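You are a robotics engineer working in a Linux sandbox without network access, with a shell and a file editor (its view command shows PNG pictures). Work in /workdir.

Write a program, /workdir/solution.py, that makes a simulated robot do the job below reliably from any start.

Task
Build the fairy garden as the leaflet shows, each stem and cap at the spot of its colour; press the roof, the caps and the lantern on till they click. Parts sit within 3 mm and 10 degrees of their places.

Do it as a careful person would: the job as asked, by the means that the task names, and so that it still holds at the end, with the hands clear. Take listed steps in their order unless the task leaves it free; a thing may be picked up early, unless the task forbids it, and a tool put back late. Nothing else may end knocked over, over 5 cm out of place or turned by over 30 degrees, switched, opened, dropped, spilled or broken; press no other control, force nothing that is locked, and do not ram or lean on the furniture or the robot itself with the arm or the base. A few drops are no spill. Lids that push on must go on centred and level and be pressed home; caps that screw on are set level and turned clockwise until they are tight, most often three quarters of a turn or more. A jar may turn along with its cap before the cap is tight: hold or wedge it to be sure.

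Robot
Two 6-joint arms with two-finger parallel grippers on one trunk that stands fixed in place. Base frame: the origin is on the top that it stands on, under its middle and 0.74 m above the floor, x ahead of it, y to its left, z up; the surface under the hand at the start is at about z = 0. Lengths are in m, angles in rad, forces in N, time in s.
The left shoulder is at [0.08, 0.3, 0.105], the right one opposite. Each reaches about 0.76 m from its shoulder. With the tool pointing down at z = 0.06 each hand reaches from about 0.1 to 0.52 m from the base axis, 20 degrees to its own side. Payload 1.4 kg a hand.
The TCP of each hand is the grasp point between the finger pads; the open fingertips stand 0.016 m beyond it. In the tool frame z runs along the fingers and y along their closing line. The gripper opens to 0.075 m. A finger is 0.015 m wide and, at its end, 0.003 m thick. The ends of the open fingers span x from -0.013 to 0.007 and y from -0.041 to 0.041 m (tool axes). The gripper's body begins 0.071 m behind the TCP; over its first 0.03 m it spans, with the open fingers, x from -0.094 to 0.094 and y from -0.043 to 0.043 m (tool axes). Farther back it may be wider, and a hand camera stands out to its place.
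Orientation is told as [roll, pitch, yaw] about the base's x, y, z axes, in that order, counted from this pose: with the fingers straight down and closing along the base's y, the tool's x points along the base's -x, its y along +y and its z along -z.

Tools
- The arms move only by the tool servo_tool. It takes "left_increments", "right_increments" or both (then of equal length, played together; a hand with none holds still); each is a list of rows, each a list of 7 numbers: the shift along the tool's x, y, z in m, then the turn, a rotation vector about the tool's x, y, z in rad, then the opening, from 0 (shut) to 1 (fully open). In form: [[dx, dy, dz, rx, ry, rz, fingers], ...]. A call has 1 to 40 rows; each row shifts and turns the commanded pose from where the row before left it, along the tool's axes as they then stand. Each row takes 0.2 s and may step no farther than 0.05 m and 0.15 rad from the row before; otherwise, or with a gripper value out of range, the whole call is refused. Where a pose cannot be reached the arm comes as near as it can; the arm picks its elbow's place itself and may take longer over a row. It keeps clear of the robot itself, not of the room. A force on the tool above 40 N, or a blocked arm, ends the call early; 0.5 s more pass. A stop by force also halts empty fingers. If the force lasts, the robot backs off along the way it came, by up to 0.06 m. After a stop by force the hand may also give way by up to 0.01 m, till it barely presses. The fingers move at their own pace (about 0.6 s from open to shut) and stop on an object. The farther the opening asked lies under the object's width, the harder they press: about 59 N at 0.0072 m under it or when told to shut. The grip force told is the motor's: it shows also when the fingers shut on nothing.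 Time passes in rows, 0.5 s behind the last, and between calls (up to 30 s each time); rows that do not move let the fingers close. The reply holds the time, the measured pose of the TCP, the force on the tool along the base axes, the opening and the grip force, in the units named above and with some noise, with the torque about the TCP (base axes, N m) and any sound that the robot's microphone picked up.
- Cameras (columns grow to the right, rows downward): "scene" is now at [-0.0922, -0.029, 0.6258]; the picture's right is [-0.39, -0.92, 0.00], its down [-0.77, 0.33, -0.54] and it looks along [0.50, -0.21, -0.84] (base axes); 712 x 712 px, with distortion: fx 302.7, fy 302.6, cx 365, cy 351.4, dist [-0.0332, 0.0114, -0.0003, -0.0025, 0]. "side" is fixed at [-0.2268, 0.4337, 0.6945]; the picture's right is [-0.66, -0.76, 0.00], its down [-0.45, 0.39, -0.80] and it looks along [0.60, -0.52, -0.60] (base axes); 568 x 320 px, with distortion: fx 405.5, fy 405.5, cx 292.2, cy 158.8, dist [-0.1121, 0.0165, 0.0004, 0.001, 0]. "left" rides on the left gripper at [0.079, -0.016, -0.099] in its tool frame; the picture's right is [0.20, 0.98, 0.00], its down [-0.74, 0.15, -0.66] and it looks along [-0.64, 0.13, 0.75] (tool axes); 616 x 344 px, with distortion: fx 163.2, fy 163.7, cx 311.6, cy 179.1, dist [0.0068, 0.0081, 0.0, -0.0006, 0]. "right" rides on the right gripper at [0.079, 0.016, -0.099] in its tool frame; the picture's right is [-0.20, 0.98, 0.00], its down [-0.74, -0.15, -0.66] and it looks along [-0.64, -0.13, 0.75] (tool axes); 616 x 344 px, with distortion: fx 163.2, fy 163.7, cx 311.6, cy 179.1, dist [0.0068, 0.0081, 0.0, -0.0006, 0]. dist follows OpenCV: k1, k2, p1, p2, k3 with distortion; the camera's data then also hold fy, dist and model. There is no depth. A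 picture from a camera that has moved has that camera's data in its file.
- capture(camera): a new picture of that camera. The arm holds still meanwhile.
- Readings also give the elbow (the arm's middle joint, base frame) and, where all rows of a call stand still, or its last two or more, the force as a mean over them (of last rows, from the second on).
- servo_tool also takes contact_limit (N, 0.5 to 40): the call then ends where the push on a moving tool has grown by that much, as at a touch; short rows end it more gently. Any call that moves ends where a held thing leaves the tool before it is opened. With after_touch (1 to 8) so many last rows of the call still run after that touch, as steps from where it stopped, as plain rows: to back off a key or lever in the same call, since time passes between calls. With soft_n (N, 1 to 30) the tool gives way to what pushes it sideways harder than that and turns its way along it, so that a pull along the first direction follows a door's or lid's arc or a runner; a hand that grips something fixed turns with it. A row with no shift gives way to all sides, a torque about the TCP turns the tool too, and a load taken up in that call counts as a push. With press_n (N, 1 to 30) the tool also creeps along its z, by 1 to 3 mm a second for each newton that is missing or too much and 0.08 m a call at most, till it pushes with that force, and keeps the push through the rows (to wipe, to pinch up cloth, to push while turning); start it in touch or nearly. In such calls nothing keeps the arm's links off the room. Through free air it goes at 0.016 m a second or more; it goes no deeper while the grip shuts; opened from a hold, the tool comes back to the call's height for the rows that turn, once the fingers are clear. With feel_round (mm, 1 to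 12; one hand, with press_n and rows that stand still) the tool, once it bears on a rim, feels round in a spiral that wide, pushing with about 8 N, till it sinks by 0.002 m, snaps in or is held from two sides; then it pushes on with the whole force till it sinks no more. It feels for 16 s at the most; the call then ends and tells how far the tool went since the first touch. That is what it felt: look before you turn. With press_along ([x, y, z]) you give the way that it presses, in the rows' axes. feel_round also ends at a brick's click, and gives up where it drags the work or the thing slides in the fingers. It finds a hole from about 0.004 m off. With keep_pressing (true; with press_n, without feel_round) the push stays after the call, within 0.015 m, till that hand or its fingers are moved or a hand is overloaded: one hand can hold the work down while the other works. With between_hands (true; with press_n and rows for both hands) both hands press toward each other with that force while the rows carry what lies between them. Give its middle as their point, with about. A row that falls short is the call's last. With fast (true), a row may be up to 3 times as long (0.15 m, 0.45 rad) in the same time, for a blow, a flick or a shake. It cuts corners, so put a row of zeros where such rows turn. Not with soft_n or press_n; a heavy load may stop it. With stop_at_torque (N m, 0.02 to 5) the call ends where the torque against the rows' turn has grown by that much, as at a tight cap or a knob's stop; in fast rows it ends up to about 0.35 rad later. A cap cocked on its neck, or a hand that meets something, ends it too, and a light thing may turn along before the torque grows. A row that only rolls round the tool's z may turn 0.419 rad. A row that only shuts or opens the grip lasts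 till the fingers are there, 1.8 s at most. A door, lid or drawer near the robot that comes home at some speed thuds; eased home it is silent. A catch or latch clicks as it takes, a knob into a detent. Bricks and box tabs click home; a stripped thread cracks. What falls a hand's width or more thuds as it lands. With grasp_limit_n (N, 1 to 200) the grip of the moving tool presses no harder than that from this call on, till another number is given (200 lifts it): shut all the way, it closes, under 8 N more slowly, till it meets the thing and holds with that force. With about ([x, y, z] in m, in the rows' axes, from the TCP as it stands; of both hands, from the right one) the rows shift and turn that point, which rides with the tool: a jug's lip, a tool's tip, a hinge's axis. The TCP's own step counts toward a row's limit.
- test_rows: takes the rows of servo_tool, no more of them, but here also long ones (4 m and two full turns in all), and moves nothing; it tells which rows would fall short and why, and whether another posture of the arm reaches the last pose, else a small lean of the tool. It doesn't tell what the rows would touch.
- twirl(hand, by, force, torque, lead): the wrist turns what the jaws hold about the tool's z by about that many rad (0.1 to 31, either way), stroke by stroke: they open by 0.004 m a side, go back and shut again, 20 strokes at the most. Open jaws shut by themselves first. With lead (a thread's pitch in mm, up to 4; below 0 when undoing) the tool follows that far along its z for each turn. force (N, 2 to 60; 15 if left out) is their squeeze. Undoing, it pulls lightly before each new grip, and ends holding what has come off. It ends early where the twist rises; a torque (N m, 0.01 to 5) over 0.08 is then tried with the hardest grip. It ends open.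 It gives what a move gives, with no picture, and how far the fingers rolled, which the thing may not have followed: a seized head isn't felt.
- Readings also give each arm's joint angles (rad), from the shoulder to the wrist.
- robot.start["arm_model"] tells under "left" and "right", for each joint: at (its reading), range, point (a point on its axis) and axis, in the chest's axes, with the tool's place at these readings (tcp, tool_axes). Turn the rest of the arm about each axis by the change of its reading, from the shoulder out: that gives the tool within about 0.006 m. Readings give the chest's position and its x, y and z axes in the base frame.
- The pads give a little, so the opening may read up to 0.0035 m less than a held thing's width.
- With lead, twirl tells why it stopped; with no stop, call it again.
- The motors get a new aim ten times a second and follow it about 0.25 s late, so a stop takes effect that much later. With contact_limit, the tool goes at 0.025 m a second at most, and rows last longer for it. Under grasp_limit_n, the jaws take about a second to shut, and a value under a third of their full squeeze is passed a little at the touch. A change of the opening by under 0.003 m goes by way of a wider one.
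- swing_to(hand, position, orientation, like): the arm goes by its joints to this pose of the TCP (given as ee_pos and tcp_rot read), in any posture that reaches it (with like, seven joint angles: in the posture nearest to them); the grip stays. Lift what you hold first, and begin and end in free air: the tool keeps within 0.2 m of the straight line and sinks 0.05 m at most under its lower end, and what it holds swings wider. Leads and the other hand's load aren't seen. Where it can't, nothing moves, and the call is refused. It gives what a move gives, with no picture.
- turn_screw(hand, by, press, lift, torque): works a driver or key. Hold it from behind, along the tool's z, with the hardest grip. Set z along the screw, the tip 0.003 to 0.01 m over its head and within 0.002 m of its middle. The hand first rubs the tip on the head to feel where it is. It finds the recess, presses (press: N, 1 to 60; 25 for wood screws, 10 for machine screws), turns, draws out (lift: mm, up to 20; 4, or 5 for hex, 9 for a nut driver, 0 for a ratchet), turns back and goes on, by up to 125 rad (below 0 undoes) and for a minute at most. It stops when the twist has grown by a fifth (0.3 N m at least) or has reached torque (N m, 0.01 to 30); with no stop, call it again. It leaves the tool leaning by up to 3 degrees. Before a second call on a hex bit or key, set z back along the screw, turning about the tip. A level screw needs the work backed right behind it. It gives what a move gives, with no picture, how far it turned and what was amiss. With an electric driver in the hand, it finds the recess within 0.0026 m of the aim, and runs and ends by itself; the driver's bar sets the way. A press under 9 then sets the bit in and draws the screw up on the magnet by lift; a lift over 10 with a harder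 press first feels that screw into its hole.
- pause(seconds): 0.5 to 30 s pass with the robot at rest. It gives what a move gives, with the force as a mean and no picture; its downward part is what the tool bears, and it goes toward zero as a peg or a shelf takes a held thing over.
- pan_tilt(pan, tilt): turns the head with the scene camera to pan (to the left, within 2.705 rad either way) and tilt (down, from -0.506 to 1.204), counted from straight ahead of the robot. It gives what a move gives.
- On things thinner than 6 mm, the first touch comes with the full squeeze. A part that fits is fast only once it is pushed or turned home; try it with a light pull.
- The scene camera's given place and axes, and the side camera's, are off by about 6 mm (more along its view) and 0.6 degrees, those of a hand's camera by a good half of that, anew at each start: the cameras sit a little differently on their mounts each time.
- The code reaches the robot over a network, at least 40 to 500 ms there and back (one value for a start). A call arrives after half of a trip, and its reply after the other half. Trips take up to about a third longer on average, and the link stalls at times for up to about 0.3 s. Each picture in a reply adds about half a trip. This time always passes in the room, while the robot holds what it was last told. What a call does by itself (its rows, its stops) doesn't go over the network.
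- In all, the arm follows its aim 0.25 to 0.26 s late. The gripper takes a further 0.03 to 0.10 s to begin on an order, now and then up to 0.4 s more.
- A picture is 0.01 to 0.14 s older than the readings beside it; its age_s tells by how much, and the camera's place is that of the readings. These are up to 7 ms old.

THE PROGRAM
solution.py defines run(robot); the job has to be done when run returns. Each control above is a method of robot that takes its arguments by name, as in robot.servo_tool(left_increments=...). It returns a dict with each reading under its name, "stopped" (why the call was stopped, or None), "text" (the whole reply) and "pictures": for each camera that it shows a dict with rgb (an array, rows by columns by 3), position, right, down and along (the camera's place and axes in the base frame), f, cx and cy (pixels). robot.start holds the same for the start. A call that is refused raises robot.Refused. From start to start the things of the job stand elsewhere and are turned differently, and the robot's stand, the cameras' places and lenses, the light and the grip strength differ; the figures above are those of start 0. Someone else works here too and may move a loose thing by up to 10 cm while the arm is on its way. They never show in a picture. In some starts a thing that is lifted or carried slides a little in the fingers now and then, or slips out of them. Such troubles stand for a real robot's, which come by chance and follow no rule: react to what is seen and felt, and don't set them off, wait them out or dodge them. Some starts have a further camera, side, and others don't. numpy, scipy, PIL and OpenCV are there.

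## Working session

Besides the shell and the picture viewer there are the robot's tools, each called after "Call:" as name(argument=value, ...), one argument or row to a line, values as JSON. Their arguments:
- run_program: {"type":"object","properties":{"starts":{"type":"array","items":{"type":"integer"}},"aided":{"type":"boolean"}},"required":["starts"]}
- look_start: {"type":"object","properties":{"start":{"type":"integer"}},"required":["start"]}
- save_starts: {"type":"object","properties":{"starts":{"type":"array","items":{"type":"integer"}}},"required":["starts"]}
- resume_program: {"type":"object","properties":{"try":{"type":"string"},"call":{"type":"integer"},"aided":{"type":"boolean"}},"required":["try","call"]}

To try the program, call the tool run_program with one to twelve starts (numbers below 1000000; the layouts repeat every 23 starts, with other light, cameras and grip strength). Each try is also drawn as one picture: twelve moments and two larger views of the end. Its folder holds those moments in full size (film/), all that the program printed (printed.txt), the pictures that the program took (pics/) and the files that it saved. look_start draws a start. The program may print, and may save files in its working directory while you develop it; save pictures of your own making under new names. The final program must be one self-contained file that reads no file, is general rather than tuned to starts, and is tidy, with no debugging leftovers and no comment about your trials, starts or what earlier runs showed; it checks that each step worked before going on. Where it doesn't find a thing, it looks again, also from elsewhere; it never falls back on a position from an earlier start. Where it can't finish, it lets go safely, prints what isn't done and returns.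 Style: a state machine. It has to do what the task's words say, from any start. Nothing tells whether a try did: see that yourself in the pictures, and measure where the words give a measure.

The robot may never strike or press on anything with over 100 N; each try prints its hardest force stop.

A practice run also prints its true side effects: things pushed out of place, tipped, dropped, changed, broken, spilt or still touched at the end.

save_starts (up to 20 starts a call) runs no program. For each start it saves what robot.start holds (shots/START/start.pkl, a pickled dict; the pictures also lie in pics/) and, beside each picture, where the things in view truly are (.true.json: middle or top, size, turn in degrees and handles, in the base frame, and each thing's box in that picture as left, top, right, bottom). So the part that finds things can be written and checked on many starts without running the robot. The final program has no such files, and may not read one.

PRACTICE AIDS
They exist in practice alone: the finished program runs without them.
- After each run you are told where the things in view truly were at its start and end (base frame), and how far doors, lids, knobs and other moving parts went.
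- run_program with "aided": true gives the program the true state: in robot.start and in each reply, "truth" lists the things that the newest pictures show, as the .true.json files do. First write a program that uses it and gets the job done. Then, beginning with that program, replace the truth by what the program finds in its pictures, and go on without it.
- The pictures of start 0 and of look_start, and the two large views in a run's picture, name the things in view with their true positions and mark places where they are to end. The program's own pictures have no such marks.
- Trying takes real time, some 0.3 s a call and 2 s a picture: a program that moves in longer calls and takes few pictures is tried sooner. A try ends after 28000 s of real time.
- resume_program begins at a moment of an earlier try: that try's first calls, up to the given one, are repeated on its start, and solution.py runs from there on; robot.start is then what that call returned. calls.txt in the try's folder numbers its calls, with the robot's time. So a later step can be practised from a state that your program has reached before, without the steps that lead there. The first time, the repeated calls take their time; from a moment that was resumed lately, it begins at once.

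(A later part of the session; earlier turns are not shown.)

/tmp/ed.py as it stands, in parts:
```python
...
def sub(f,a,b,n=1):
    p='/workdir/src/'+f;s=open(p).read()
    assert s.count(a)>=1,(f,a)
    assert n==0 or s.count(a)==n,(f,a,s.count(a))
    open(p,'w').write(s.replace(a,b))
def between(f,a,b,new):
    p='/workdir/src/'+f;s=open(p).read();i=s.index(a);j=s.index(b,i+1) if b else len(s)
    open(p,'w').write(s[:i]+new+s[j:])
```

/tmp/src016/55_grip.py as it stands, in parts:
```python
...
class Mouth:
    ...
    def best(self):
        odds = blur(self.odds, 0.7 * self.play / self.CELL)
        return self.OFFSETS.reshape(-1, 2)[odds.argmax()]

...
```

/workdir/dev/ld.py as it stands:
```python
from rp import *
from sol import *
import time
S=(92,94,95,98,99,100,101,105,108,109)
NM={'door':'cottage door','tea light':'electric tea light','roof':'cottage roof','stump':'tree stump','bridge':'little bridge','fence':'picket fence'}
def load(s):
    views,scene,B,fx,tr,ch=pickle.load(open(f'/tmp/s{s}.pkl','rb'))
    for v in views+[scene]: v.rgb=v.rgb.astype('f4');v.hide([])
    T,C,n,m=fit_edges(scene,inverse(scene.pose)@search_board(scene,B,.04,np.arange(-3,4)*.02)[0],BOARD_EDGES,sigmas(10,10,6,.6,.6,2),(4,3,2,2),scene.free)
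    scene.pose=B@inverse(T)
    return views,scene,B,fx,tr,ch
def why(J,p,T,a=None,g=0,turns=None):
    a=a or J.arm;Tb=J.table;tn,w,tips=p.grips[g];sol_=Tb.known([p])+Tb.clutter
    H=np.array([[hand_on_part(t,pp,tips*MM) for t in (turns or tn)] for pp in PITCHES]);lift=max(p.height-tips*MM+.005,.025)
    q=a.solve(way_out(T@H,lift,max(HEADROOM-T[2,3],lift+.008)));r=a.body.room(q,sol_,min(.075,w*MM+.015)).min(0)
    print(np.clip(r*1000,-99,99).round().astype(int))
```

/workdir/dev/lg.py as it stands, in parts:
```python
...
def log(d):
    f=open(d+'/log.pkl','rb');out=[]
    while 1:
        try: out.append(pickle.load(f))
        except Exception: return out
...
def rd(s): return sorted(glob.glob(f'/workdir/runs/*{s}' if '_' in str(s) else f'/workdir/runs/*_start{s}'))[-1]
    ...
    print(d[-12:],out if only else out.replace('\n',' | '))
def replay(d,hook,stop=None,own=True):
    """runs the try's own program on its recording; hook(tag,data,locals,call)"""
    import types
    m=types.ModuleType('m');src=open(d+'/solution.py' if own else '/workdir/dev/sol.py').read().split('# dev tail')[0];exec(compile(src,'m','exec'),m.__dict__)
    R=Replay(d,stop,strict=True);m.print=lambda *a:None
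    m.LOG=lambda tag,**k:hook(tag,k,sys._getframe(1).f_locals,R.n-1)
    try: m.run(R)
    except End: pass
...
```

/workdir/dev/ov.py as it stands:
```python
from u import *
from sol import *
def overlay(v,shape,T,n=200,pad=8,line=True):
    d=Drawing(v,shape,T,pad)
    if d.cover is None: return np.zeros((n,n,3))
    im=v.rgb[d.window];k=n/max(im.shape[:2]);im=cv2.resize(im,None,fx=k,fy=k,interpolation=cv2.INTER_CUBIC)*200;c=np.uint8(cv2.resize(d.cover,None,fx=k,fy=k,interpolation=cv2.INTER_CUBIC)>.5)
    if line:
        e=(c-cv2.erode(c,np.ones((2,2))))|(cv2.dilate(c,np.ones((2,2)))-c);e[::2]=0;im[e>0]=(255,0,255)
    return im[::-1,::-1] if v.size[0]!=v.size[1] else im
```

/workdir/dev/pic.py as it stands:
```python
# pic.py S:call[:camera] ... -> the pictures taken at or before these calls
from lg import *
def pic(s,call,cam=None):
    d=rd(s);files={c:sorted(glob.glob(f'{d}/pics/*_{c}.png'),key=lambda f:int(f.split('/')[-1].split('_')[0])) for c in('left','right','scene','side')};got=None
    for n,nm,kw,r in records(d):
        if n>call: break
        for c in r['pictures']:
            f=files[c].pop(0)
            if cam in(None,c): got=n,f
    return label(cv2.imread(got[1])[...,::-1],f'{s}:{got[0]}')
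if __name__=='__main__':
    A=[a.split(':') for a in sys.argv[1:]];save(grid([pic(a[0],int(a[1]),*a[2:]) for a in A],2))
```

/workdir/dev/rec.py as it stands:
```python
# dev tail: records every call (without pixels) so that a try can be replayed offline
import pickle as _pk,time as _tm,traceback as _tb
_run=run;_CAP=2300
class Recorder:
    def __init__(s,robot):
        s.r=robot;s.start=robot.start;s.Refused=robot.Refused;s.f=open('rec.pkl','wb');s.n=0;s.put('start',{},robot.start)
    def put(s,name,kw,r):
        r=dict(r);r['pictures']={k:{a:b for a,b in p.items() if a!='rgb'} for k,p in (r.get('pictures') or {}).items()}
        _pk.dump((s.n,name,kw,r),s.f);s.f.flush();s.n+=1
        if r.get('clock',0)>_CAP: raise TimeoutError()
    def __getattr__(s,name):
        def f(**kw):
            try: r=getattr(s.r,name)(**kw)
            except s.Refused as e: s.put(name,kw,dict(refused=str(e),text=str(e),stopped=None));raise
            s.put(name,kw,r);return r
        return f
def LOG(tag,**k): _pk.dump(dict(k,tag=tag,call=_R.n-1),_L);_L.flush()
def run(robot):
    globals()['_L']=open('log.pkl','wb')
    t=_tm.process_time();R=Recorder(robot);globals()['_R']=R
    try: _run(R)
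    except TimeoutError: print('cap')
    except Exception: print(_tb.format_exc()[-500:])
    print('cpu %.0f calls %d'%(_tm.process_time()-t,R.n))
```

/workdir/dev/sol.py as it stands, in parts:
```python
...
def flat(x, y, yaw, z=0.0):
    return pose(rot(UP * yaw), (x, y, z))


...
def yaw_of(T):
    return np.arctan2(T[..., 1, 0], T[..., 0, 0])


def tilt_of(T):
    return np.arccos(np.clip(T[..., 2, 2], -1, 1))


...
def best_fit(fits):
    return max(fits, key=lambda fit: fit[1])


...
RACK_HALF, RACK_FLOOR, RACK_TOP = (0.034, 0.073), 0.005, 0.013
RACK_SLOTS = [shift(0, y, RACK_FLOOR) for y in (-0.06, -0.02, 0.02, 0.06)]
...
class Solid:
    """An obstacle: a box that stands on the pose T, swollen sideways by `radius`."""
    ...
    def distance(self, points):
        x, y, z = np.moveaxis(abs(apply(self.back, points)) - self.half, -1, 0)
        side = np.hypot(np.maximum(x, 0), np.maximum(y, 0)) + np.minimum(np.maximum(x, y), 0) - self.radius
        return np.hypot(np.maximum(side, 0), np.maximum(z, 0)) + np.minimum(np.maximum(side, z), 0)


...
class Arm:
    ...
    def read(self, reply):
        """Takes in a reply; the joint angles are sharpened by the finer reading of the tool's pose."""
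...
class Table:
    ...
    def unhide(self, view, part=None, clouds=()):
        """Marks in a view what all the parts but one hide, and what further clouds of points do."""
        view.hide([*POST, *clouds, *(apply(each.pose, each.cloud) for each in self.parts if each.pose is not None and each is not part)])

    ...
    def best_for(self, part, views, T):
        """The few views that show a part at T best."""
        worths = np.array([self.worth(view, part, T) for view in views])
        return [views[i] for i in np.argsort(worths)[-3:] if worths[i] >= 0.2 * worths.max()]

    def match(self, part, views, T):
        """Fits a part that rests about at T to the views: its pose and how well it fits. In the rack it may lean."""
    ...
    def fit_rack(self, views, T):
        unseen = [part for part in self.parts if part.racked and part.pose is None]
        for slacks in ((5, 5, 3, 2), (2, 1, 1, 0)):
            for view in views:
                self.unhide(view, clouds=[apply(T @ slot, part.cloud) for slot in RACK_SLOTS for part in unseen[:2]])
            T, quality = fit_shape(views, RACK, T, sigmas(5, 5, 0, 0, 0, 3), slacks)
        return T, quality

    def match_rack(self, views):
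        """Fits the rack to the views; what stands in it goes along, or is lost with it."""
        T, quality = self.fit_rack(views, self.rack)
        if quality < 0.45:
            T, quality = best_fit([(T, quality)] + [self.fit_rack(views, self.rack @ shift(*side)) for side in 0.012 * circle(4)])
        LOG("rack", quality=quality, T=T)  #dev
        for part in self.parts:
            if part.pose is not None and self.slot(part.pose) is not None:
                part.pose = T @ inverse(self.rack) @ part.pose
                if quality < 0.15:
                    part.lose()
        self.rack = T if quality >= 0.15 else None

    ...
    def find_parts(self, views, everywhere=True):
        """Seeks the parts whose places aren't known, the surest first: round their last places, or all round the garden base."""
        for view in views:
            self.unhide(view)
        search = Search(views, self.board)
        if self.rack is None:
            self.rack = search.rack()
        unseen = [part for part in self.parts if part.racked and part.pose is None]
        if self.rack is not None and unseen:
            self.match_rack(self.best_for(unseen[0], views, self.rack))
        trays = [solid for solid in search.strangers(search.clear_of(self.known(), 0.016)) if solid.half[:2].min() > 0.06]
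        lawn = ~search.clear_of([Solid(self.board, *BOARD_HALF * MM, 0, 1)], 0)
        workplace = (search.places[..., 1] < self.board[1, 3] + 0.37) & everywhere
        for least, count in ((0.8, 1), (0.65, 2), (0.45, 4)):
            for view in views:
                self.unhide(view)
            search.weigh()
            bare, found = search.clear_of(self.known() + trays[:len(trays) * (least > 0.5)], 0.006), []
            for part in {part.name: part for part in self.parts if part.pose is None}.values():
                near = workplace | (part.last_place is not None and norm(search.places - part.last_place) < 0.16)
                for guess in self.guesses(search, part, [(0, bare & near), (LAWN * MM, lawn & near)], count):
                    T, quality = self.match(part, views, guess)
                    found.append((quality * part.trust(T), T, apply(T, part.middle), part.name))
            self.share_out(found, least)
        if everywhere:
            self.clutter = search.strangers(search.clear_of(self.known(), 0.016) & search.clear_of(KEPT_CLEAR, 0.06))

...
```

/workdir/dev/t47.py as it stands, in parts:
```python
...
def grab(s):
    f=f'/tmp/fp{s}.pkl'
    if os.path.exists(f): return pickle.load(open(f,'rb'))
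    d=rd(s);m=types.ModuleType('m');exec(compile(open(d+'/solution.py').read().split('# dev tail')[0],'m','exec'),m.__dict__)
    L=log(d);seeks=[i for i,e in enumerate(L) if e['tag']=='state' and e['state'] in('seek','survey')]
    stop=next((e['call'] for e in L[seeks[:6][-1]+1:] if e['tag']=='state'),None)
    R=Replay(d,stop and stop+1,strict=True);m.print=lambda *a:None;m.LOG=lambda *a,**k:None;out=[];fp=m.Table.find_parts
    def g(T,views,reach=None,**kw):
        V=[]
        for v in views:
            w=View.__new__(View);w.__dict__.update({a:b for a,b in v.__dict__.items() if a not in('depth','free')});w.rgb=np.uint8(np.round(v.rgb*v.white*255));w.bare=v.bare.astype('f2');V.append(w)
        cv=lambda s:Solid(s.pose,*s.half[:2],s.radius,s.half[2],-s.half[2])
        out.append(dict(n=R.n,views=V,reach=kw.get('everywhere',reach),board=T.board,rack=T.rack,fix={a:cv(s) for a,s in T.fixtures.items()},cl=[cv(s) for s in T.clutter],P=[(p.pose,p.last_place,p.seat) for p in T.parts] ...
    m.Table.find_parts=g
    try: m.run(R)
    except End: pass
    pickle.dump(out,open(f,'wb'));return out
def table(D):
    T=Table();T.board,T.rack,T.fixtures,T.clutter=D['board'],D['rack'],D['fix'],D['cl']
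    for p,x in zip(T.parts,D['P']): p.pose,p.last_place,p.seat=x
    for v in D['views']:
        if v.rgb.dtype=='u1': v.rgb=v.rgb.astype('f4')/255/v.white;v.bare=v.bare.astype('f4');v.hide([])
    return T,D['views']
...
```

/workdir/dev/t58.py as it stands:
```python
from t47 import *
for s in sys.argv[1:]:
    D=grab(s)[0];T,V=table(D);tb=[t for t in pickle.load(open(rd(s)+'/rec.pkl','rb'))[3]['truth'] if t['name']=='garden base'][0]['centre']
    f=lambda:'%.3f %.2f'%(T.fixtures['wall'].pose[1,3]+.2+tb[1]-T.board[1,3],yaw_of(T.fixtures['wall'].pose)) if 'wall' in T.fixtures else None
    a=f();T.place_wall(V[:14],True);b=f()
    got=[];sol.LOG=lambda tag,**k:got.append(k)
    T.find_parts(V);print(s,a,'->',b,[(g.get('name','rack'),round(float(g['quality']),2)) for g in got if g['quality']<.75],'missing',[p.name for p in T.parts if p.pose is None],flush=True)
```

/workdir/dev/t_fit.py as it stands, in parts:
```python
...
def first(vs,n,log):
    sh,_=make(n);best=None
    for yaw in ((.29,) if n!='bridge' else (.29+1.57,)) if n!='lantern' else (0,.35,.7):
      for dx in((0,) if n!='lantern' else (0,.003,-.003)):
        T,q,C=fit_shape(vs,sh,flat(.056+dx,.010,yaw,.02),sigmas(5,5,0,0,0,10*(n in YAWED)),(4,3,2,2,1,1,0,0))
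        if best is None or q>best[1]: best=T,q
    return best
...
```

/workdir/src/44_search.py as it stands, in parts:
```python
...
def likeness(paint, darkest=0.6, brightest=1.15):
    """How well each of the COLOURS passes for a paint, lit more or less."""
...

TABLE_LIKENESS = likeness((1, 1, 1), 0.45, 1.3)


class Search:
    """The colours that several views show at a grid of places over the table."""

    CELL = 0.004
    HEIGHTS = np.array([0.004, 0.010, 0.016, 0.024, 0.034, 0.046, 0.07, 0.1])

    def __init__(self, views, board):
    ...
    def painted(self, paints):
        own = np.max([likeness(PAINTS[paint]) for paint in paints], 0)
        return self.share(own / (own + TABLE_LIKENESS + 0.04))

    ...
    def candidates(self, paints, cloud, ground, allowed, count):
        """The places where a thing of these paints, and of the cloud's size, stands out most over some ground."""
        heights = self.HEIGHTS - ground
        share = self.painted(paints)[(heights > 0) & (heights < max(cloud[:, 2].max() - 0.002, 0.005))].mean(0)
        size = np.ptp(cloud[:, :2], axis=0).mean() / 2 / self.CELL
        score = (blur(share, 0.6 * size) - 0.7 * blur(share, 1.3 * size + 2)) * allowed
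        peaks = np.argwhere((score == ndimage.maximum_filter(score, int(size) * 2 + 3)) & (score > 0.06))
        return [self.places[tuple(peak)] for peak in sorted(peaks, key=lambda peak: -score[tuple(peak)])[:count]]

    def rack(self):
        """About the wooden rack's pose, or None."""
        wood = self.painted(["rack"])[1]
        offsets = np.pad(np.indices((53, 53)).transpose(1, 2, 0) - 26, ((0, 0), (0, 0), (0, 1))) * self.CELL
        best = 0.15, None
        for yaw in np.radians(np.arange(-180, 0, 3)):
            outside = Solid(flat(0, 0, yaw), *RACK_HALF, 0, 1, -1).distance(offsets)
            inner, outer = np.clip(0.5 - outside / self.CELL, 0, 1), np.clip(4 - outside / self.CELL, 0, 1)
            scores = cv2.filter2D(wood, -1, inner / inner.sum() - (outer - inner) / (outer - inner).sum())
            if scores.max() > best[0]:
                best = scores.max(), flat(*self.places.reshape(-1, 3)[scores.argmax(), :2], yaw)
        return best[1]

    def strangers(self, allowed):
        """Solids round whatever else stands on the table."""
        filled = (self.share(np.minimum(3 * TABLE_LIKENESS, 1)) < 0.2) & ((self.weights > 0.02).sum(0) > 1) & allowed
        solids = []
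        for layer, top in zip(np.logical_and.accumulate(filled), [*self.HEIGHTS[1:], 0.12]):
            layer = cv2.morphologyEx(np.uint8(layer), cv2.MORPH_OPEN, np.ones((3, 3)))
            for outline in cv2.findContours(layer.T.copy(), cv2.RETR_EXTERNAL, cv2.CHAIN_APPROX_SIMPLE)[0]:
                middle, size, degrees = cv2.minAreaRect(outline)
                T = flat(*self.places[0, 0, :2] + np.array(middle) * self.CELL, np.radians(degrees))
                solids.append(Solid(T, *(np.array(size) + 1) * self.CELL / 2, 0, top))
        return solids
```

View /workdir/dev/a.png

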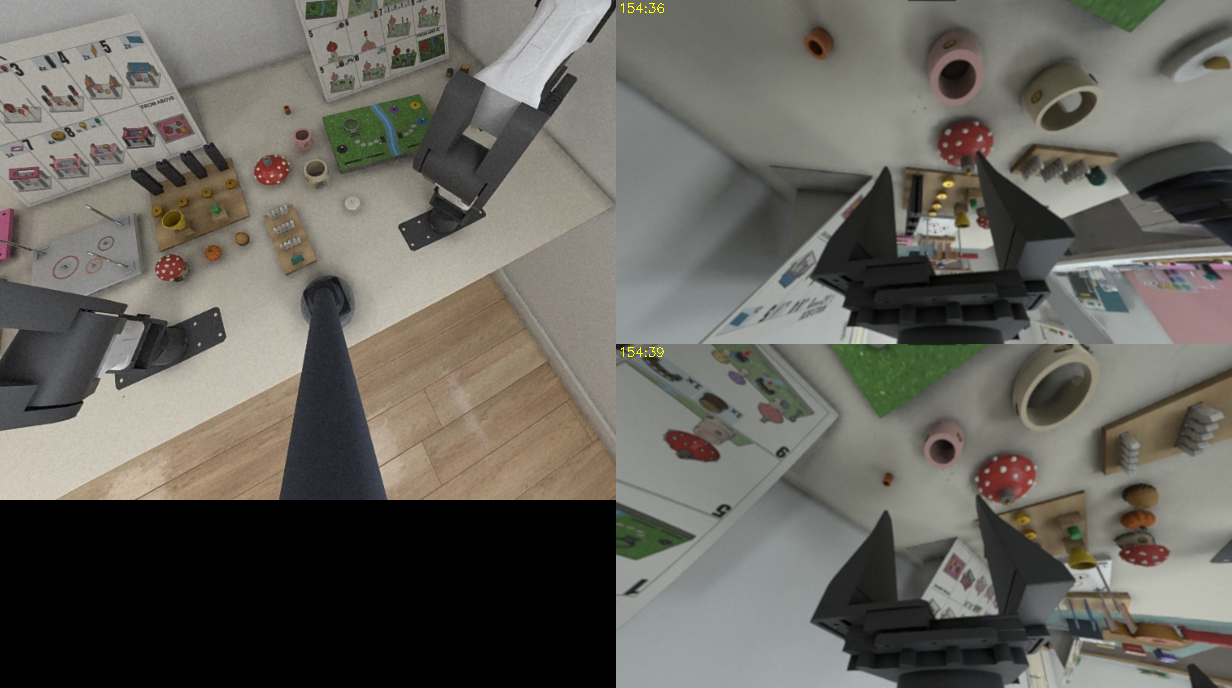

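```bash
cd /tmp && cat ed.py; ls /tmp/fp*.pkl | tr '\n' ' '; df -h /tmp | tail -1; cat > e1.py <<'EOF'
from ed import *
between('44_search.py','    def rack(self):','    def strangers(','''    def racks(self):
        """About the poses of the few things that look most like the wooden rack."""
        wood, yaws, scores = self.painted(["rack"])[1], np.radians(np.arange(-180, 0, 3)), []
        offsets = np.pad(np.indices((53, 53)).transpose(1, 2, 0) - 26, ((0, 0), (0, 0), (0, 1))) * self.CELL
        for yaw in yaws:
            outside = Solid(flat(0, 0, yaw), *RACK_HALF, 0, 1, -1).distance(offsets)
            inner, outer = np.clip(0.5 - outside / self.CELL, 0, 1), np.clip(4 - outside / self.CELL, 0, 1)
            scores.append(cv2.filter2D(wood, -1, inner / inner.sum() - (outer - inner) / (outer - inner).sum()))
        turns = yaws[np.argmax(scores, 0)]
        return [flat(*self.places[peak][:2], turns[peak]) for peak in peaks(np.max(scores, 0), 25, 0.12)[:3]]

''')
sub('44_search.py','''        peaks = np.argwhere((score == ndimage.maximum_filter(score, int(size) * 2 + 3)) & (score > 0.06))
        return [self.places[tuple(peak)] for peak in sorted(peaks, key=lambda peak: -score[tuple(peak)])[:count]]
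''','''        return [self.places[peak] for peak in peaks(score, int(size) * 2 + 3, 0.06)[:count]]
''')
sub('44_search.py','''TABLE_LIKENESS = likeness((1, 1, 1), 0.45, 1.3)

''','''TABLE_LIKENESS = likeness((1, 1, 1), 0.45, 1.3)


def peaks(score, window, least):
    """The cells that score highest in a window round them, the best first."""
    cells = np.argwhere((score == ndimage.maximum_filter(score, window)) & (score > least))
    return sorted(map(tuple, cells), key=lambda cell: -score[cell])

''')
EOF
python3 e1.py; grep -n "def strangers" -B3 -A2 /workdir/src/44_search.py; cd /workdir; ./build.sh rec.py; cd dev; cat > t59.py <<'EOF'
from t47 import *
for s in sys.argv[1:]:
    D=grab(s)[0];T,V=table(D)
    for v in V: T.unhide(v)
    S=Search(V,T.board);out=''
    for R in S.racks():
        T.rack,q=T.fit_rack(T.best_for(T.parts[0],V,R),R)
        for v in V: T.unhide(v)
        m=[max(T.match(p,V,T.rack@sl)[1] for p in (T.parts[0],T.parts[-1])) for sl in RACK_SLOTS]
        out+=f" | {T.rack[:2,3].round(2)} q{q:.2f} {np.round(m,1)}"
    print(s,out,flush=True)
EOF
export OMP_NUM_THREADS=1 OPENBLAS_NUM_THREADS=1; python3 t59.py 154 152 153 155 156 & python3 t59.py $(ls /tmp/fp*.pkl | sed 's/.*fp//;s/.pkl//' | grep -v '^15[2-6]' | head -24); wait
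```

```text
import re
def sub(f,a,b,n=1):
    p='/workdir/src/'+f;s=open(p).read()
    assert s.count(a)>=1,(f,a)
    assert n==0 or s.count(a)==n,(f,a,s.count(a))
    open(p,'w').write(s.replace(a,b))
def between(f,a,b,new):
    p='/workdir/src/'+f;s=open(p).read();i=s.index(a);j=s.index(b,i+1) if b else len(s)
    open(p,'w').write(s[:i]+new+s[j:])
/tmp/fp115.pkl /tmp/fp116.pkl /tmp/fp117.pkl /tmp/fp118.pkl /tmp/fp119.pkl /tmp/fp120.pkl /tmp/fp121.pkl /tmp/fp122.pkl /tmp/fp123.pkl /tmp/fp124.pkl /tmp/fp125.pkl /tmp/fp126.pkl /tmp/fp127.pkl /tmp/fp128.pkl /tmp/fp129.pkl /tmp/fp130.pkl /tmp/fp131.pkl /tmp/fp132.pkl /tmp/fp133.pkl /tmp/fp134.pkl /tmp/fp135.pkl /tmp/fp136.pkl /tmp/fp137.pkl /tmp/fp143.pkl /tmp/fp145.pkl /dev/vda        252G  8.5G   73G  11% /
83-        turns = yaws[np.argmax(scores, 0)]
84-        return [flat(*self.places[peak][:2], turns[peak]) for peak in peaks(np.max(scores, 0), 25, 0.12)[:3]]
85-
86:    def strangers(self, allowed):
87-        """Solids round whatever else stands on the table."""
88-        filled = (self.share(np.minimum(3 * TABLE_LIKENESS, 1)) < 0.2) & ((self.weights > 0.02).sum(0) > 1) & allowed
115  | [0.27 0.11] q0.50 [1.5 1.5 1.8 1.5] | [0.33 0.22] q0.55 [-3.8 -3.4 -2.2 -1.1] | [0.38 0.34] q0.14 [ 0.6 -1.2 -2.2 -2.4]
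116  | [0.28 0.  ] q0.28 [ 0.8  0.1  0.1 -0.4] | [0.33 0.12] q0.40 [-2.3 -4.5 -1.8 -0.6] | [0.4  0.24] q-0.09 [ 0.9  0.3 -0.7 -0.7]
117  | [ 0.29 -0.05] q0.55 [1.3 1.3 1.5 1.6] | [0.29 0.11] q0.50 [-0.6 -1.7 -1.6 -0.8] | [0.38 0.19] q0.18 [-1.1 -0.4 -1.1 -0.3]
118  | [0.22 0.2 ] q0.64 [1.3 1.4 1.3 1.2] | [0.33 0.32] q0.43 [-1.2 -1.8 -1.8 -0.7] | [0.38 0.44] q-0.07 [-0.7 -0.3 -0.3 -1.4]
119  | [0.27 0.  ] q0.56 [1.5 1.5 1.7 1.4] | [0.3  0.16] q0.54 [-0.7 -1.4 -1.6 -4.5] | [0.06 0.28] q0.37 [ 0.5 -1.9  1.3  1.5]
120  | [0.19 0.11] q0.62 [1.3 1.4 1.5 1.2] | [0.33 0.22] q0.49 [-0.8 -3.  -1.3 -0.5] | [0.4  0.26] q0.14 [-0.4 -1.6 -1.1 -0.3]
121  | [0.25 0.21] q0.59 [1.6 1.3 1.4 1. ] | [0.32 0.32] q0.38 [-1.9 -2.3 -1.1 -0.9] | [0.37 0.43] q-0.05 [ 0.8 -0.5 -0.6 -1.7]
122  | [ 0.14 -0.04] q0.54 [1.3 1.5 1.5 1.2] | [0.33 0.07] q0.26 [-0.7 -3.1 -1.  -0.7] | [0.39 0.2 ] q-0.11 [ 0.2 -0.8 -1.5 -1.5]
123  | [0.2  0.05] q0.53 [1.5 1.5 1.4 1.4] | [0.29 0.18] q0.45 [-1.5 -3.4 -2.  -0.9] | [0.32 0.28] q0.26 [-2.7 -1.2 -0.8  0.8]
124  | [ 0.19 -0.08] q0.55 [1.  1.5 1.6 1.5] | [0.33 0.02] q0.43 [-3.5 -3.4 -2.2 -1.7] | [0.29 0.13] q0.41 [-0.7 -1.6 -0.5 -1.2]
125  | [0.27 0.  ] q0.46 [1.5 1.6 1.5 1.4] | [0.33 0.12] q0.24 [-2.6 -1.6 -2.3 -0.6] | [0.3  0.23] q0.33 [ 1.3 -3.4 -0.6 -0.9]
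126  | [ 0.26 -0.06] q0.60 [1.6 1.6 1.6 1.3] | [0.29 0.11] q0.51 [-1.1 -1.2 -1.4 -1.6] | [0.29 0.17] q0.40 [ 1.  -1.5 -0.6 -1.7]
127  | [0.17 0.01] q0.57 [1.3 1.1 1.2 1.5] | [0.33 0.12] q0.53 [-6.1 -2.9 -2.2 -1.1] | [0.38 0.24] q0.09 [-0.1 -0.5 -1.3 -0.9]
128  | [ 0.15 -0.07] q0.52 [1.6 1.6 1.6 1.5] | [0.3  0.06] q0.51 [-1.2 -2.3 -1.1 -3.4] | [0.3  0.13] q0.47 [ 1.2 -2.5 -0.4 -1.9]
diverged at 225 servo_tool swing_to
154  | [0.33 0.12] q0.42 [-3.1 -3.2 -1.3 -1.1] | [0.17 0.02] q0.44 [1.5 1.6 1.4 0.9] | [0.29 0.23] q0.37 [ 1.3 -1.5 -0.6 -1.7]
129  | [0.28 0.12] q0.42 [1.6 1.7 1.4 1.3] | [0.33 0.22] q0.47 [-4.3 -2.8 -1.6 -0.7] | [0.4  0.33] q0.13 [ 0.1 -0.  -0.9 -1.3]
130  | [0.27 0.02] q0.55 [1.5 1.7 1.7 1.4] | [0.33 0.12] q0.45 [-0.7 -3.  -1.7 -0.9] | [0.29 0.23] q0.35 [ 1.2 -1.2 -0.2 -1.1]
131  | [0.17 0.02] q0.55 [1.5 1.5 1.5 1.1] | [0.33 0.12] q0.34 [-3.8 -2.6 -1.6 -0.2] | [0.38 0.24] q0.04 [ 0.7 -0.5 -1.3 -0.9]
132  | [ 0.29 -0.07] q0.56 [1.6 1.5 1.5 1.7] | [0.33 0.02] q0.46 [-2.3 -1.3 -1.9 -0.9] | [0.29 0.13] q0.48 [ 1.1 -1.7 -0.5 -2.4]
133  | [ 0.23 -0.1 ] q0.62 [1.4 1.6 1.5 1.5] | [0.33 0.02] q0.38 [-1.1 -3.9 -2.1 -0.5] | [0.29 0.13] q0.34 [ 1.2 -1.7 -0.5 -0.7]
134  | [0.29 0.  ] q0.50 [1.6 1.5 1.5 1.5] | [0.33 0.12] q0.52 [-6.2 -2.9 -2.6 -1.1] | [0.39 0.24] q0.13 [-0.6 -0.9 -1.8 -1. ]
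135  | [0.26 0.01] q0.55 [1.4 1.5 1.6 1.6] | [0.33 0.12] q0.40 [-1.9 -3.4 -1.7 -0.6] | [0.39 0.23] q0.12 [-0.7  0.4 -0.7 -1.3]
136  | [0.21 0.13] q0.44 [0.8 0.9 0.4 0.5] | [0.32 0.22] q0.40 [-2.  -3.8 -2.2 -0.3] | [0.28 0.33] q0.30 [ 0.8 -1.1 -0.5 -1.2]
137  | [0.29 0.02] q0.52 [1.6 1.5 1.5 1.2] | [0.3  0.16] q0.60 [-0.8 -3.7 -1.1 -5.7] | [0.38 0.23] q0.20 [ 0.7 -0.4 -0.8 -0.8]
diverged at 155 servo_tool swing_to
152  | [0.29 0.12] q0.43 [1.  1.3 1.2 0.7] | [0.33 0.22] q0.43 [-0.4 -2.6 -1.7 -0.5] | [0.38 0.33] q0.13 [ 0.8 -0.5 -1.  -0.7]
143  | [0.2  0.11] q0.04 [1.4 0.9 0.7 0.7] | [0.31 0.26] q0.11 [-1.2 -2.6 -2.2 -2.3] | [ 0.21 -0.42] q-0.26 [-0.1  0.3  0.6 -0.8]
diverged at 325 servo_tool swing_to
153  | [0.27 0.02] q0.59 [1.5 1.3 1.4 1.2] | [0.33 0.12] q0.49 [-0.8 -3.2 -2.  -0.9] | [0.29 0.23] q0.40 [ 1.2 -1.3 -0.7 -0.8]
diverged at 103 servo_tool swing_to
155  | [ 0.28 -0.07] q0.59 [1.6 1.4 1.4 1.6] | [0.33 0.02] q0.39 [-0.6 -4.2 -1.6 -0.7] | [0.29 0.13] q0.41 [ 1.1 -0.9 -0.6 -1. ]
diverged at 54 servo_tool swing_to
156  | [ 0.23 -0.1 ] q0.55 [1.5 1.6 1.4 1.4] | [0.29 0.06] q0.59 [-1.3 -6.4 -2.2 -4.9] | [0.29 0.13] q0.38 [ 1.  -2.3 -0.7 -1.8]
```

```bash
cd /tmp && cat > e1.py <<'EOF'
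from ed import *
sub('60_table.py','''    def match_rack(self, views):''','''    def find_rack(self, search, unseen):
        """Of the things that look like the rack, takes the one in which its missing parts show best."""
        found = [(None, -np.inf)]
        for number, T in enumerate(search.racks()):
            self.rack, quality = self.fit_rack(self.best_for(unseen[0], search.views, T), T)
            for view in search.views:
                self.unhide(view)
            fits = sorted(max(self.match(part, search.views, self.rack @ slot)[1] for part in unseen[:2]) for slot in RACK_SLOTS)
            found.append((self.rack, quality + sum(fits[-len(unseen):]) - 0.3 * number))
        self.rack, _ = best_fit(found)

    def match_rack(self, views):''')
sub('60_table.py','''        if self.rack is None:
            self.rack = search.rack()
        unseen = [part for part in self.parts if part.racked and part.pose is None]
''','''        unseen = [part for part in self.parts if part.racked and part.pose is None]
        if unseen and self.rack is None or len(unseen) == len(RACK_SLOTS):
            self.find_rack(search, unseen)
''')
EOF
python3 e1.py; cd /workdir; ./build.sh rec.py; cd dev; python3 - <<'EOF'
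import re
s=open('lg.py').read()
s=s.replace("def replay(d,","""def source(d,own=True):
    t=open(d+'/solution.py').read().split('# dev tail');src=t[0] if own else open('/workdir/dev/sol.py').read()
    return src+''.join('#'+x.replace("os.getcwd()",repr(d)) for x in t[2:])
def replay(d,""")
s=s.replace("src=open(d+'/solution.py' if own else '/workdir/dev/sol.py').read().split('# dev tail')[0];exec","src=source(d,own);exec")
open('lg.py','w').write(s)
s=open('job.py').read().replace("src=open(d+'/solution.py' if own else '/workdir/dev/sol.py').read().split('# dev tail')[0];exec","src=source(d,own);exec");open('job.py','w').write(s)
s=open('t47.py').read().replace("open(d+'/solution.py').read().split('# dev tail')[0]","source(d)").replace("seeks[:6][-1]","seeks[:16][-1]");open('t47.py','w').write(s)
EOF
rm /tmp/fp15[2356].pkl; export OMP_NUM_THREADS=1 OPENBLAS_NUM_THREADS=1; python3 t58.py 154 116 136; python3 lg.py 152 upper fence door | cut -c1-1500; python3 lg.py 156 lower | cut -c1-600
```

```text
154 -0.696 0.02 -> -0.696 0.02 [('rack', 0.44), ('bridge', 0.71)] missing []
116 -0.698 0.01 -> -0.696 0.00 [('rack', 0.46)] missing []
136 -0.603 0.00 -> -0.597 0.01 [('rack', 0.56)] missing []
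021_start152 
42 door r s-9 p-0.25 t90 r8/9 !55 grasp the fingers don't ge
83 door r s-14 p-0.30 t180 r9/4 G o4.0(-0.4 -0.6 -1.6|0.1 -0.0 -0.1) M93 q0.68(1.8 0.3 -0.1|0.0 -0.0 -0.0) M97 q1.01(2.7 -0.2 0.8|-0.1 -0.0 -0.0) L97 q1.04(2.5 -0.1 3.4|-0.0 2.8 -0.0) M103 q0.87(0.0 -0.0 0.0|-0.0 -0.0 -0.0) 7.6<-0.3,-0.1> F5/-0.9 M110 q1.01(0.0 0.0 -0.0|0.0 -0.0 -0.0) S(-0.5 -0.3 0.1)c1.0 V q1.00(0.5 -0.2 0.0|0.0 -0.0 -1.7)
140 upper storey r s-7 p-0.30 t120 r9/9
142 upper storey r s-8 p-0.30 t135 r9/9 G o48.3(-0.4 -0.1 -0.4|-0.0 0.3 0.1) M151 q1.11(-0.0 -0.1 1.5|0.1 0.0 -0.1) !155 carry DROP 0.79
166 upper storey r s-11 p0.15 t15 r9/9
169 upper storey r s-11 p-0.45 t165 r9/9 G o50.1(-0.3 -0.1 -0.8|0.1 0.0 -0.1) M177 q0.87(-0.0 0.3 0.9|0.1 0.0 -0.8) M180 q0.87(2.6 -0.1 -1.0|-0.0 0.0 -1.2) L180 q0.89(1.3 -0.0 -3.6|0.0 -14.4 -0.0) M186 q0.80(0.1 0.0 -0.0|0.0 0.0 -0.0) 1.6<-0.1,-0.1> 1.6<-0.1,-0.1>t(0.4 0.4 -0.4)c0.0 0.8<-0.7,-0.2>t(-0.7 0.1 -0.6)c0.0 0.7<0.3,-0.7>t(0.2 -0.0 -0.4)c0.0 0.2<0.0,-0.9>t(0.5 -0.6 -0.4)c0.0 1.1<-1.3,0.1>t(0.3 1.0 -0.2)c0.0 0.7<-1.4,0.5>t(-1.8 0.9 -0.2)c0.0 0.5<-0.8,-0.6>t(-1.6 0.5 -0.6)c0.0 1.2<-0.5,-0.7>t(-0.4 -0.4 -0.9)c0.0 0.9<1.4,-0.6>t(1.1 -1.4 -0.9)c0.0 0.6<1.2,-0.2>t(2.2 0.4 -0.8)c0.0 0.8<-0.6,1.0>t(-0.9 0.8 -0.7)c0.0 0.6<1.6,-0.3>t(1.4 -0.4 -0.6)c0.0 0.9<-1.5,-0.5>t(-2.0 -0.6 -1.1)c0.0 0.8<-1.3,-1.3>t(-0.6 -1.1 -0.6)c0.0 0.8<-0.8,1.6>t(-0.7 1.3 -0.9)c0.0 0.7<0.2,0.3>t(-0.1 0.7 -0.9)c0.0 0.3<0.7,0.7>t(1.0 1.2 -0.5)c0.0 1.1<0.8,-0.7>t(0.2 -0.7 -1.0)c0.0 0.4<2.2,-0.8>t(2.0 -0.6 -0.5)c0.0 0.5<-2.1,1.8>t(-2.5 1.8 -0.6)c0.0 0.9<-1.4,-0.3>t(-1.2 -0.2 -0.9)c0.0 0.8<0.2,-2.0>t(-0.2 -1.8 -0.7)c0.0 !381 back_off it doesn't go in
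390 upper storey r s-8 p-0.15 t90 r9/9
392 upper storey r s-8 p0.00 t-135 r9/9
394 upper storey r s-8 p-0.15 t90 r9/9
397 upper storey r s-8 p-0.15 t90 r9/9
399 upper storey r s-8 p0.00 t-135 r9/9
401 upper storey r s-8 p-0.15 t90 r9/9
404 upper storey r s-7 p-0.15 t90 r9/9
406 upper storey r s-8 p0.00 t-135 r9/9
408 upper storey r s-7 p-0.15 t90 r9/9
411 upper storey r s-7 p-0.15 t90 r9/9
413 upper storey r s-8 p-0.15 t90 r9/9
415 upper storey r s-8 p0.00 t-135 r9/9
417 upper storey r s-8 p-0.15 t90 r9/9 G o49.6(-0.0 -0.7 0.0|0.4 0.3 -0.0) M428 q0.88(0.3 -0.2 -0.5|0.0 -0.0 0.4) M431 q0.87(-0.1 0.2 -0.7|-0.0 -0.0 -1.0) L431 q0.86(-0.6 0.5 -0.6|0.0 12.8 -0.0) M437 q0.89(0.0 -0.0 0.0|-0.0 -0.0 -0.0) 2.7<0.0,0.0> 2.8<0.0,0.0>t(-0.3 -0.4 -2.1)c0.3 1.0<0.3,0.7>t(1.7 1.4 -1.9)c0.0 0.6<0.2,1.0>t(0.5 1.2 -1.6)c0.0 1.0<0.1,0.7>t(0.1 0.6 -1.7)c0.0 0.8<-1.0,1.5>t(-1.3 1.7 -1.6)c0.0 0.6<-0.1,2.0>t(0.1 2.0 -1.7)c0.0 1.5<-0.1,-0.0> 1.4<-0.1,-0.0>t(1.1 0.3 -2.0)c0.0 0.5<-0.3,0.6>t(-0.7 0.2 -2.0)c0.0 0.7<-0.1,1.0>t(-0.8 0.4 -2.1)c0.0 1.0<-0.3,1.4>t(-0.4 1.2 -2.0)c0.0 0.3<0.7,-0.4>t(0.6 -0.2 -2.1)c0.0 0.7<0.9,1.9>t(1.1 1.9 -2.0)c0.0 0.1<0.1,2.8>t(0.1 2.7 -1.9)c0.0 0.9<0.8,1.3>t(1.0 1.3 -2.1)c0.0 0.7<0.5,-1.0>t(0.8 -1.2 -2.2)c0.0 0.5<-0.8,-1.2>t(-0.7 -1.0 -2.0)c0.0 0.6<1.2,2.8>t(1.7 2.5 -2.0)c0.0 0.5<-0.9,2.1>t(-0.9 2.1 -2.0)c0.0 0.6<2.0,-0.5>t(1.5 -0.4 -1.9)c0.0 0.6<-1.5,0.7>t(-1.3 0.8 -1.9)c0.0 1.3<0.4,0.8>t(0.0 0.7 -2.6)c0.0 1.1<0.5,2.5>t(0.6 2.6 -2.8)c0.0 !630 back_off it doesn't go in
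1024 fence r s-12 p-0.45 t180 r9/4 G o4.0(-0.3 0.4 -0.5|-0.3 0.1 -0.3) M1033 q1.40(0.9 0.0 0.4|0.0 0.0 -0.0) M1036 q0.92(-0.9 0.0 -0.4|-0.0 -0.0 -0.0) L1036 q0.92(-0.5 -0.0 -1.9|-0.0 1.6 -0.0) M1042 q1.21(0.1 -0.0 0.0|-0.0 0.0 0.0) 2.2<-0.1,0.1> 8.1<-0.1,0.1> F5/-1.3 M1047 q1.41(0.3 0.0 0.1|0.0 0.0 -0.0) S(0.9 -0.7 -0.8)c1.0 V q1.47(-0.7 -0.4 -0.0|-0.0 -0.0 -0.3)
1051 fence r s-11 p-0.45 t180 r9/9 G o4.0(1.8 -1.2 -0.9|-0.3 0.5 0.1) M1061 q1.40(0.2 0.0 0.1|0.0 -0.0 -0.0) M1064 q1.27(0.4 -0.1 0.2|-0.0 0.0 0.0) L1064 q1.25(0.3 -0.1 0.4|-0.0 1.1 -0.0) M1070 q1.42(0.0 0.0 -0.0|0.0 -0.0 0.0) 3.5<-0.3,0.0> 6.7<-0.3,0.0> F5/0.1 M1078 q1.39(-0.2 -0.0 -0.0|0.0 -0.0 0.0) S(-0.5 -0.1 0.1)c1.0 V q1.53(-0.8 -0.5 -0.0|-0.0 0.0 0.5)
1082 fence r s-12 p-0.45 t180 r9/9 G o4.0(0.2 0.4 0.6|0.1 0.5 -0.0) M1091 q1.31(1.1 0.1 0.2|0.0 0.0 -0.0) !1094 carry DROP 0.00
1106 fence r s-18 p-0.45 t180 r9/9 G o4.0(-1.5 0.5 1.0|-0.4 0.1 -0.2) M1116 q1.40(-2.6 -0.3 -0.1|-0.0 0.0 0.0) M1119 q1.12(2.7 -0.7 2.3|-0.1 0.0 0.0) L1119 q1.35(-0.0 0.0 5.8|0.0 10.0 -0.0) !1119 carry it has slid in the f
1129 fence r s-12 p0.10 t-90 r9/5 G o43.0(-0.3 -0.4 0.0|0.0 0.1 -0.1) M1137 q0.85(0.5 -0.1 0.4|-0.0 0.0 0.0) M1140 q1.40(3.4 -0.1 1.0|0.1 0.0 -0.0) L1140 q1.43(2.8 0.0 2.8|0.1 0.2 -0.0) M1146 q1.44(0.1 -0.0 0.0|0.0 0.0 -0.0) 0.8<0.6,0.1>t(0.8 0.5 -0.3)c0.0 0.4<0.0,0.1>t(0.5 -0.2 -0.4)c0.0 0.5<-0.3,0.3>t(-0.3 -0.5 -0.6)c0.0 0.5<-0.6,0.4>t(-0.3 0.3 -0.6)c0.0 0.1<-0.2,1.0>t(-0.3 1.2 -0.4)c0.0 0.9<-0.8,-0.0>t(-1.2 -0.6 -0.5)c0.0 0.3<0.7,-1.5>t(1.0 -1.5 -0.6)c0.0 0.6<-0.3,-0.0>t(-0.6 -0.3 -0.9)c0.0 0.1<0.7,0.5>t(0.7 0.5 -0.4)c0.0 0.3<-0.9,0.6>t(-1.0 0.5 -0.6)c0.0 0.2<0.2,-0.9>t(0.1 -1.5 -0.1)c0.0 0.4<1.1,-0.5>t(1.0 -0.6 -0.5)c0.0 0.3<0.5,1.6>t(0.6 1.6 -0.4)c0.0 0.5<-0.6,1.2>t(-1.2 0.2 0.1)c0.0 0.5<-0.6,-1.3>t(-0.8 -1.1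 -0.4)c0.0 0.0<-1.2,0.6>t(-1.1 0.9 -0.2)c0.0 -0.2<2.5,2.3>t(1.4 1.8 -0.0)c0.0 1.7<1.8,0.2> 1.6<1.8,0.2>t(2.3 -0.7 -0.7)c0.0 0.1<0.4,1.1>t(0.3 0.9 -0.3)c0.0 0.8<2.1,0.1>t(2.1 -0.2 -0.6)c0.0 0.9<-0.8,0.5>t(-0.8 -0.5 -0.9)c0.0 0.1<-0.9,1.8>t(-0.9 1.6 0.1)c0.0 !1352 back_off it doesn't go in
1361 fence r s-17 p0.00 t-90 r8/5 [rev fence q0.72 5mm] G o43.1(0.0 -0.2 -1.0|0.0 0.1 0.4) M1368 q0.90(1.3 -0.1 0.7|-0.0 0.0 -0.0) M1372 q1.46(3.4 -0.1 1.2|0.0 0.0 -0.0) L1372 q1.47(2.9 -0.1 2.3|0.0 0.7 -0.0) M1378 q1.45(0.1 -0.0 0.0|0.0 -0.0 -0.0) 0.9<-0.2,-0.3>t(0.2 -0.1 -0.8)c0.1 1.0<-0.0,-0.3>t(0.1 -0.5 -0.9)c0.0 -0.3<-0.3,0.7>t(0.3 0.9 -0.2)c0.0 -0.1<-0.8,0.4>t(-1.3 0.8 -0.1)c0.0 0.9<0.2,0.5>t(-0.1 -0.2 -1.2)c0.1 0.7<-0.4,0.3>t(-0.3 0.1 -0.9)c0.0 3.3<1.2,0.6> 6.0<1.2,0.6> F5/0.3 F10/-0.3 M1445 q1.43(-0.3 -0.0 0.1|-0.0 0.0 -0.0) S(0.6 -0.5 0.2)c1.0 V q1.46(-0.3 -0.1 -0.0|0.1 0.0 -1.5)
021_start156 
207 lower storey r s-6 p0.00 t105 r9/9 G o0.0(-1.1 -1.2 -0.6|-0.2 -0.1 0.2) !215 grasp not gripped
217 lower storey r s-7 p0.00 t45 r9/8 [rev lower storey q-2.08 12mm]
227 lower storey r s-7 p0.00 t60 r9/9 G o52.8(0.9 0.2 -0.3|-0.1 0.1 -0.3) M234 q1.23(-0.7 0.3 1.0|0.1 -0.0 0.6) !238 carry DROP 0.22
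249 lower storey r s-19 p0.79 t90 r9/9 STOP [rev lower storey q0.87 10mm]
252 lower storey r s-36 p1.44 t90 r9/6 STOP [rev lower storey q1.03 7mm]
254 lower storey r s-19 p0.79 t90 r9/9 STOP [rev lower storey q0.85 9mm]
257 lower storey r s-36 p1.44 t90 r9/6 STOP [rev lower storey q1.04 7mm]
259 lower storey r s-19 p0.79 t90 r9/9 STOP [rev lower storey q0.87 9mm]
262 lower storey r s-37 p1.44 t90 r9/6 STOP [rev lower storey q1.04 6mm]
264 lower storey r s-19 p0.79 t90 r9/9 STOP [rev lower storey q0.87 10mm]
267 lower storey r s-36 p1.44 t90 r9/6 STOP [rev lower storey q1.04 7mm]
269 lower storey r s-19 p0.79 t90 r9/9 STOP [rev lower storey q0.86 9mm]
272 lower storey r s-36 p1.44 t90 r9/6 STOP [rev lower storey q1.03 7mm]
274 lower storey r s-19 p0.79 t90 r9/9 STOP [rev lower storey q0.86 10mm]
277 lower storey r s-36 p1.44 t90 r9/6 STOP [rev lower storey q1.04 7mm]
279 lower storey r s-19 p0.79 t90 r9/9 STOP [rev lower storey q0.87 9mm]
282 lower storey r s-36 p1.44 t90 r9/6 STOP [rev lower storey q1.03 7mm]
284 lower storey r s-19 p0.79 t90 r9/9 STOP [rev lower storey q0.86 9mm]
287 lower storey r s-36 p1.44 t90 r9/6 STOP [rev lower storey q1.02 7mm]
289 lower storey r s-19 p0.79 t90 r9/9 STOP [rev lower storey q0.87 9mm]
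```

```bash
cd /workdir/dev; export OMP_NUM_THREADS=1 OPENBLAS_NUM_THREADS=1; python3 - <<'EOF'
from lg import *
for S in range(152,162):
  for e in log(rd(S)):
    if e['tag']=='stance' and len(e['fits'])>1 and (S,e['name']) : print(S,e['call'],e['name'],[(round(np.degrees(tilt_of(T))),round(np.degrees(yaw_of(T))),round(float(q),2)) for T,q in e['fits']],end=' ; ' ) if not(S==156 and e['call']>262 and e['name'][0]=='l' or S==152 and 400<e['call']<417) else 0
  print()
EOF
python3 pic.py 152:168 152:171 152:394 152:431 156:252 156:254
```

```text
152 169 upper storey [(0, -117, 0.83), (180, 71, 0.29)] ; 152 171 upper storey [(0, -122, 0.8), (180, 44, 0.57)] ; 152 392 upper storey [(0, -157, 0.83), (180, 76, 0.45)] ; 152 394 upper storey [(0, -122, 0.82), (180, -35, 0.32)] ; 152 397 upper storey [(0, -96, 0.84), (180, 74, 0.47)] ; 152 399 upper storey [(0, -146, 0.83), (180, 74, 0.43)] ; 152 417 upper storey [(0, -118, 0.81), (180, -32, 0.29)] ; 152 420 upper storey [(0, -112, 0.85), (180, 75, 0.47)] ; 
153 636 stump [(0, -90, 0.95), (180, 90, 0.4)] ; 153 666 bridge [(0, -79, 1.1), (180, 103, 0.72)] ; 
154 586 purple cap [(0, -90, 1.06), (173, 90, 0.87)] ; 
155 525 purple cap [(0, -90, 1.13), (173, 90, 0.92)] ; 155 626 stump [(0, -90, 1.03), (180, 90, 0.62)] ; 
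156 229 lower storey [(0, -92, 1.18), (180, 130, 1.07)] ; 156 252 lower storey [(88, -4, 0.9), (88, -115, 1.08)] ; 156 254 lower storey [(88, -178, 1.03), (88, 2, 1.15)] ; 156 257 lower storey [(88, 173, 0.87), (88, -107, 1.06)] ; 156 259 lower storey [(88, -178, 1.03), (88, 2, 1.15)] ; 156 262 lower storey [(88, 178, 0.91), (88, -111, 1.08)] ; 156 532 blue cap [(0, -90, 0.77), (173, 90, 0.54)] ; 156 613 stump [(0, -90, 0.97), (180, 90, 0.51)] ; 
157 624 stump [(0, -90, 0.91), (180, 90, 0.4)] ; 157 664 bridge [(0, -76, 1.0), (180, 103, 0.68)] ; 157 706 bridge [(90, 24, 0.68), (90, -157, -0.31)] ; 157 732 bridge [(0, 58, 1.12), (180, -120, 0.74)] ; 
158 655 stump [(0, -90, 1.0), (180, 90, 0.53)] ; 158 690 bridge [(0, -83, 1.09), (180, 96, 0.44)] ; 
159 244 chimney pot [(0, -90, 1.22), (180, 90, 1.07)] ; 159 622 yellow cap [(0, -90, 1.08), (173, 90, 0.82)] ; 159 650 blue cap [(0, -90, 0.94), (173, 90, 0.69)] ; 
160 479 upper storey [(0, -85, 1.05), (180, 91, 0.37)] ; 160 571 chimney pot [(90, -62, 1.03), (90, 118, 1.02)] ; 160 597 chimney pot [(0, -90, 1.0), (180, 90, 0.88)] ; 
161 596 blue cap [(0, -90, 0.75), (173, 90, 0.53)] ; 161 673 stump [(0, -90, 1.09), (180, 90, 0.61)] ; 
```

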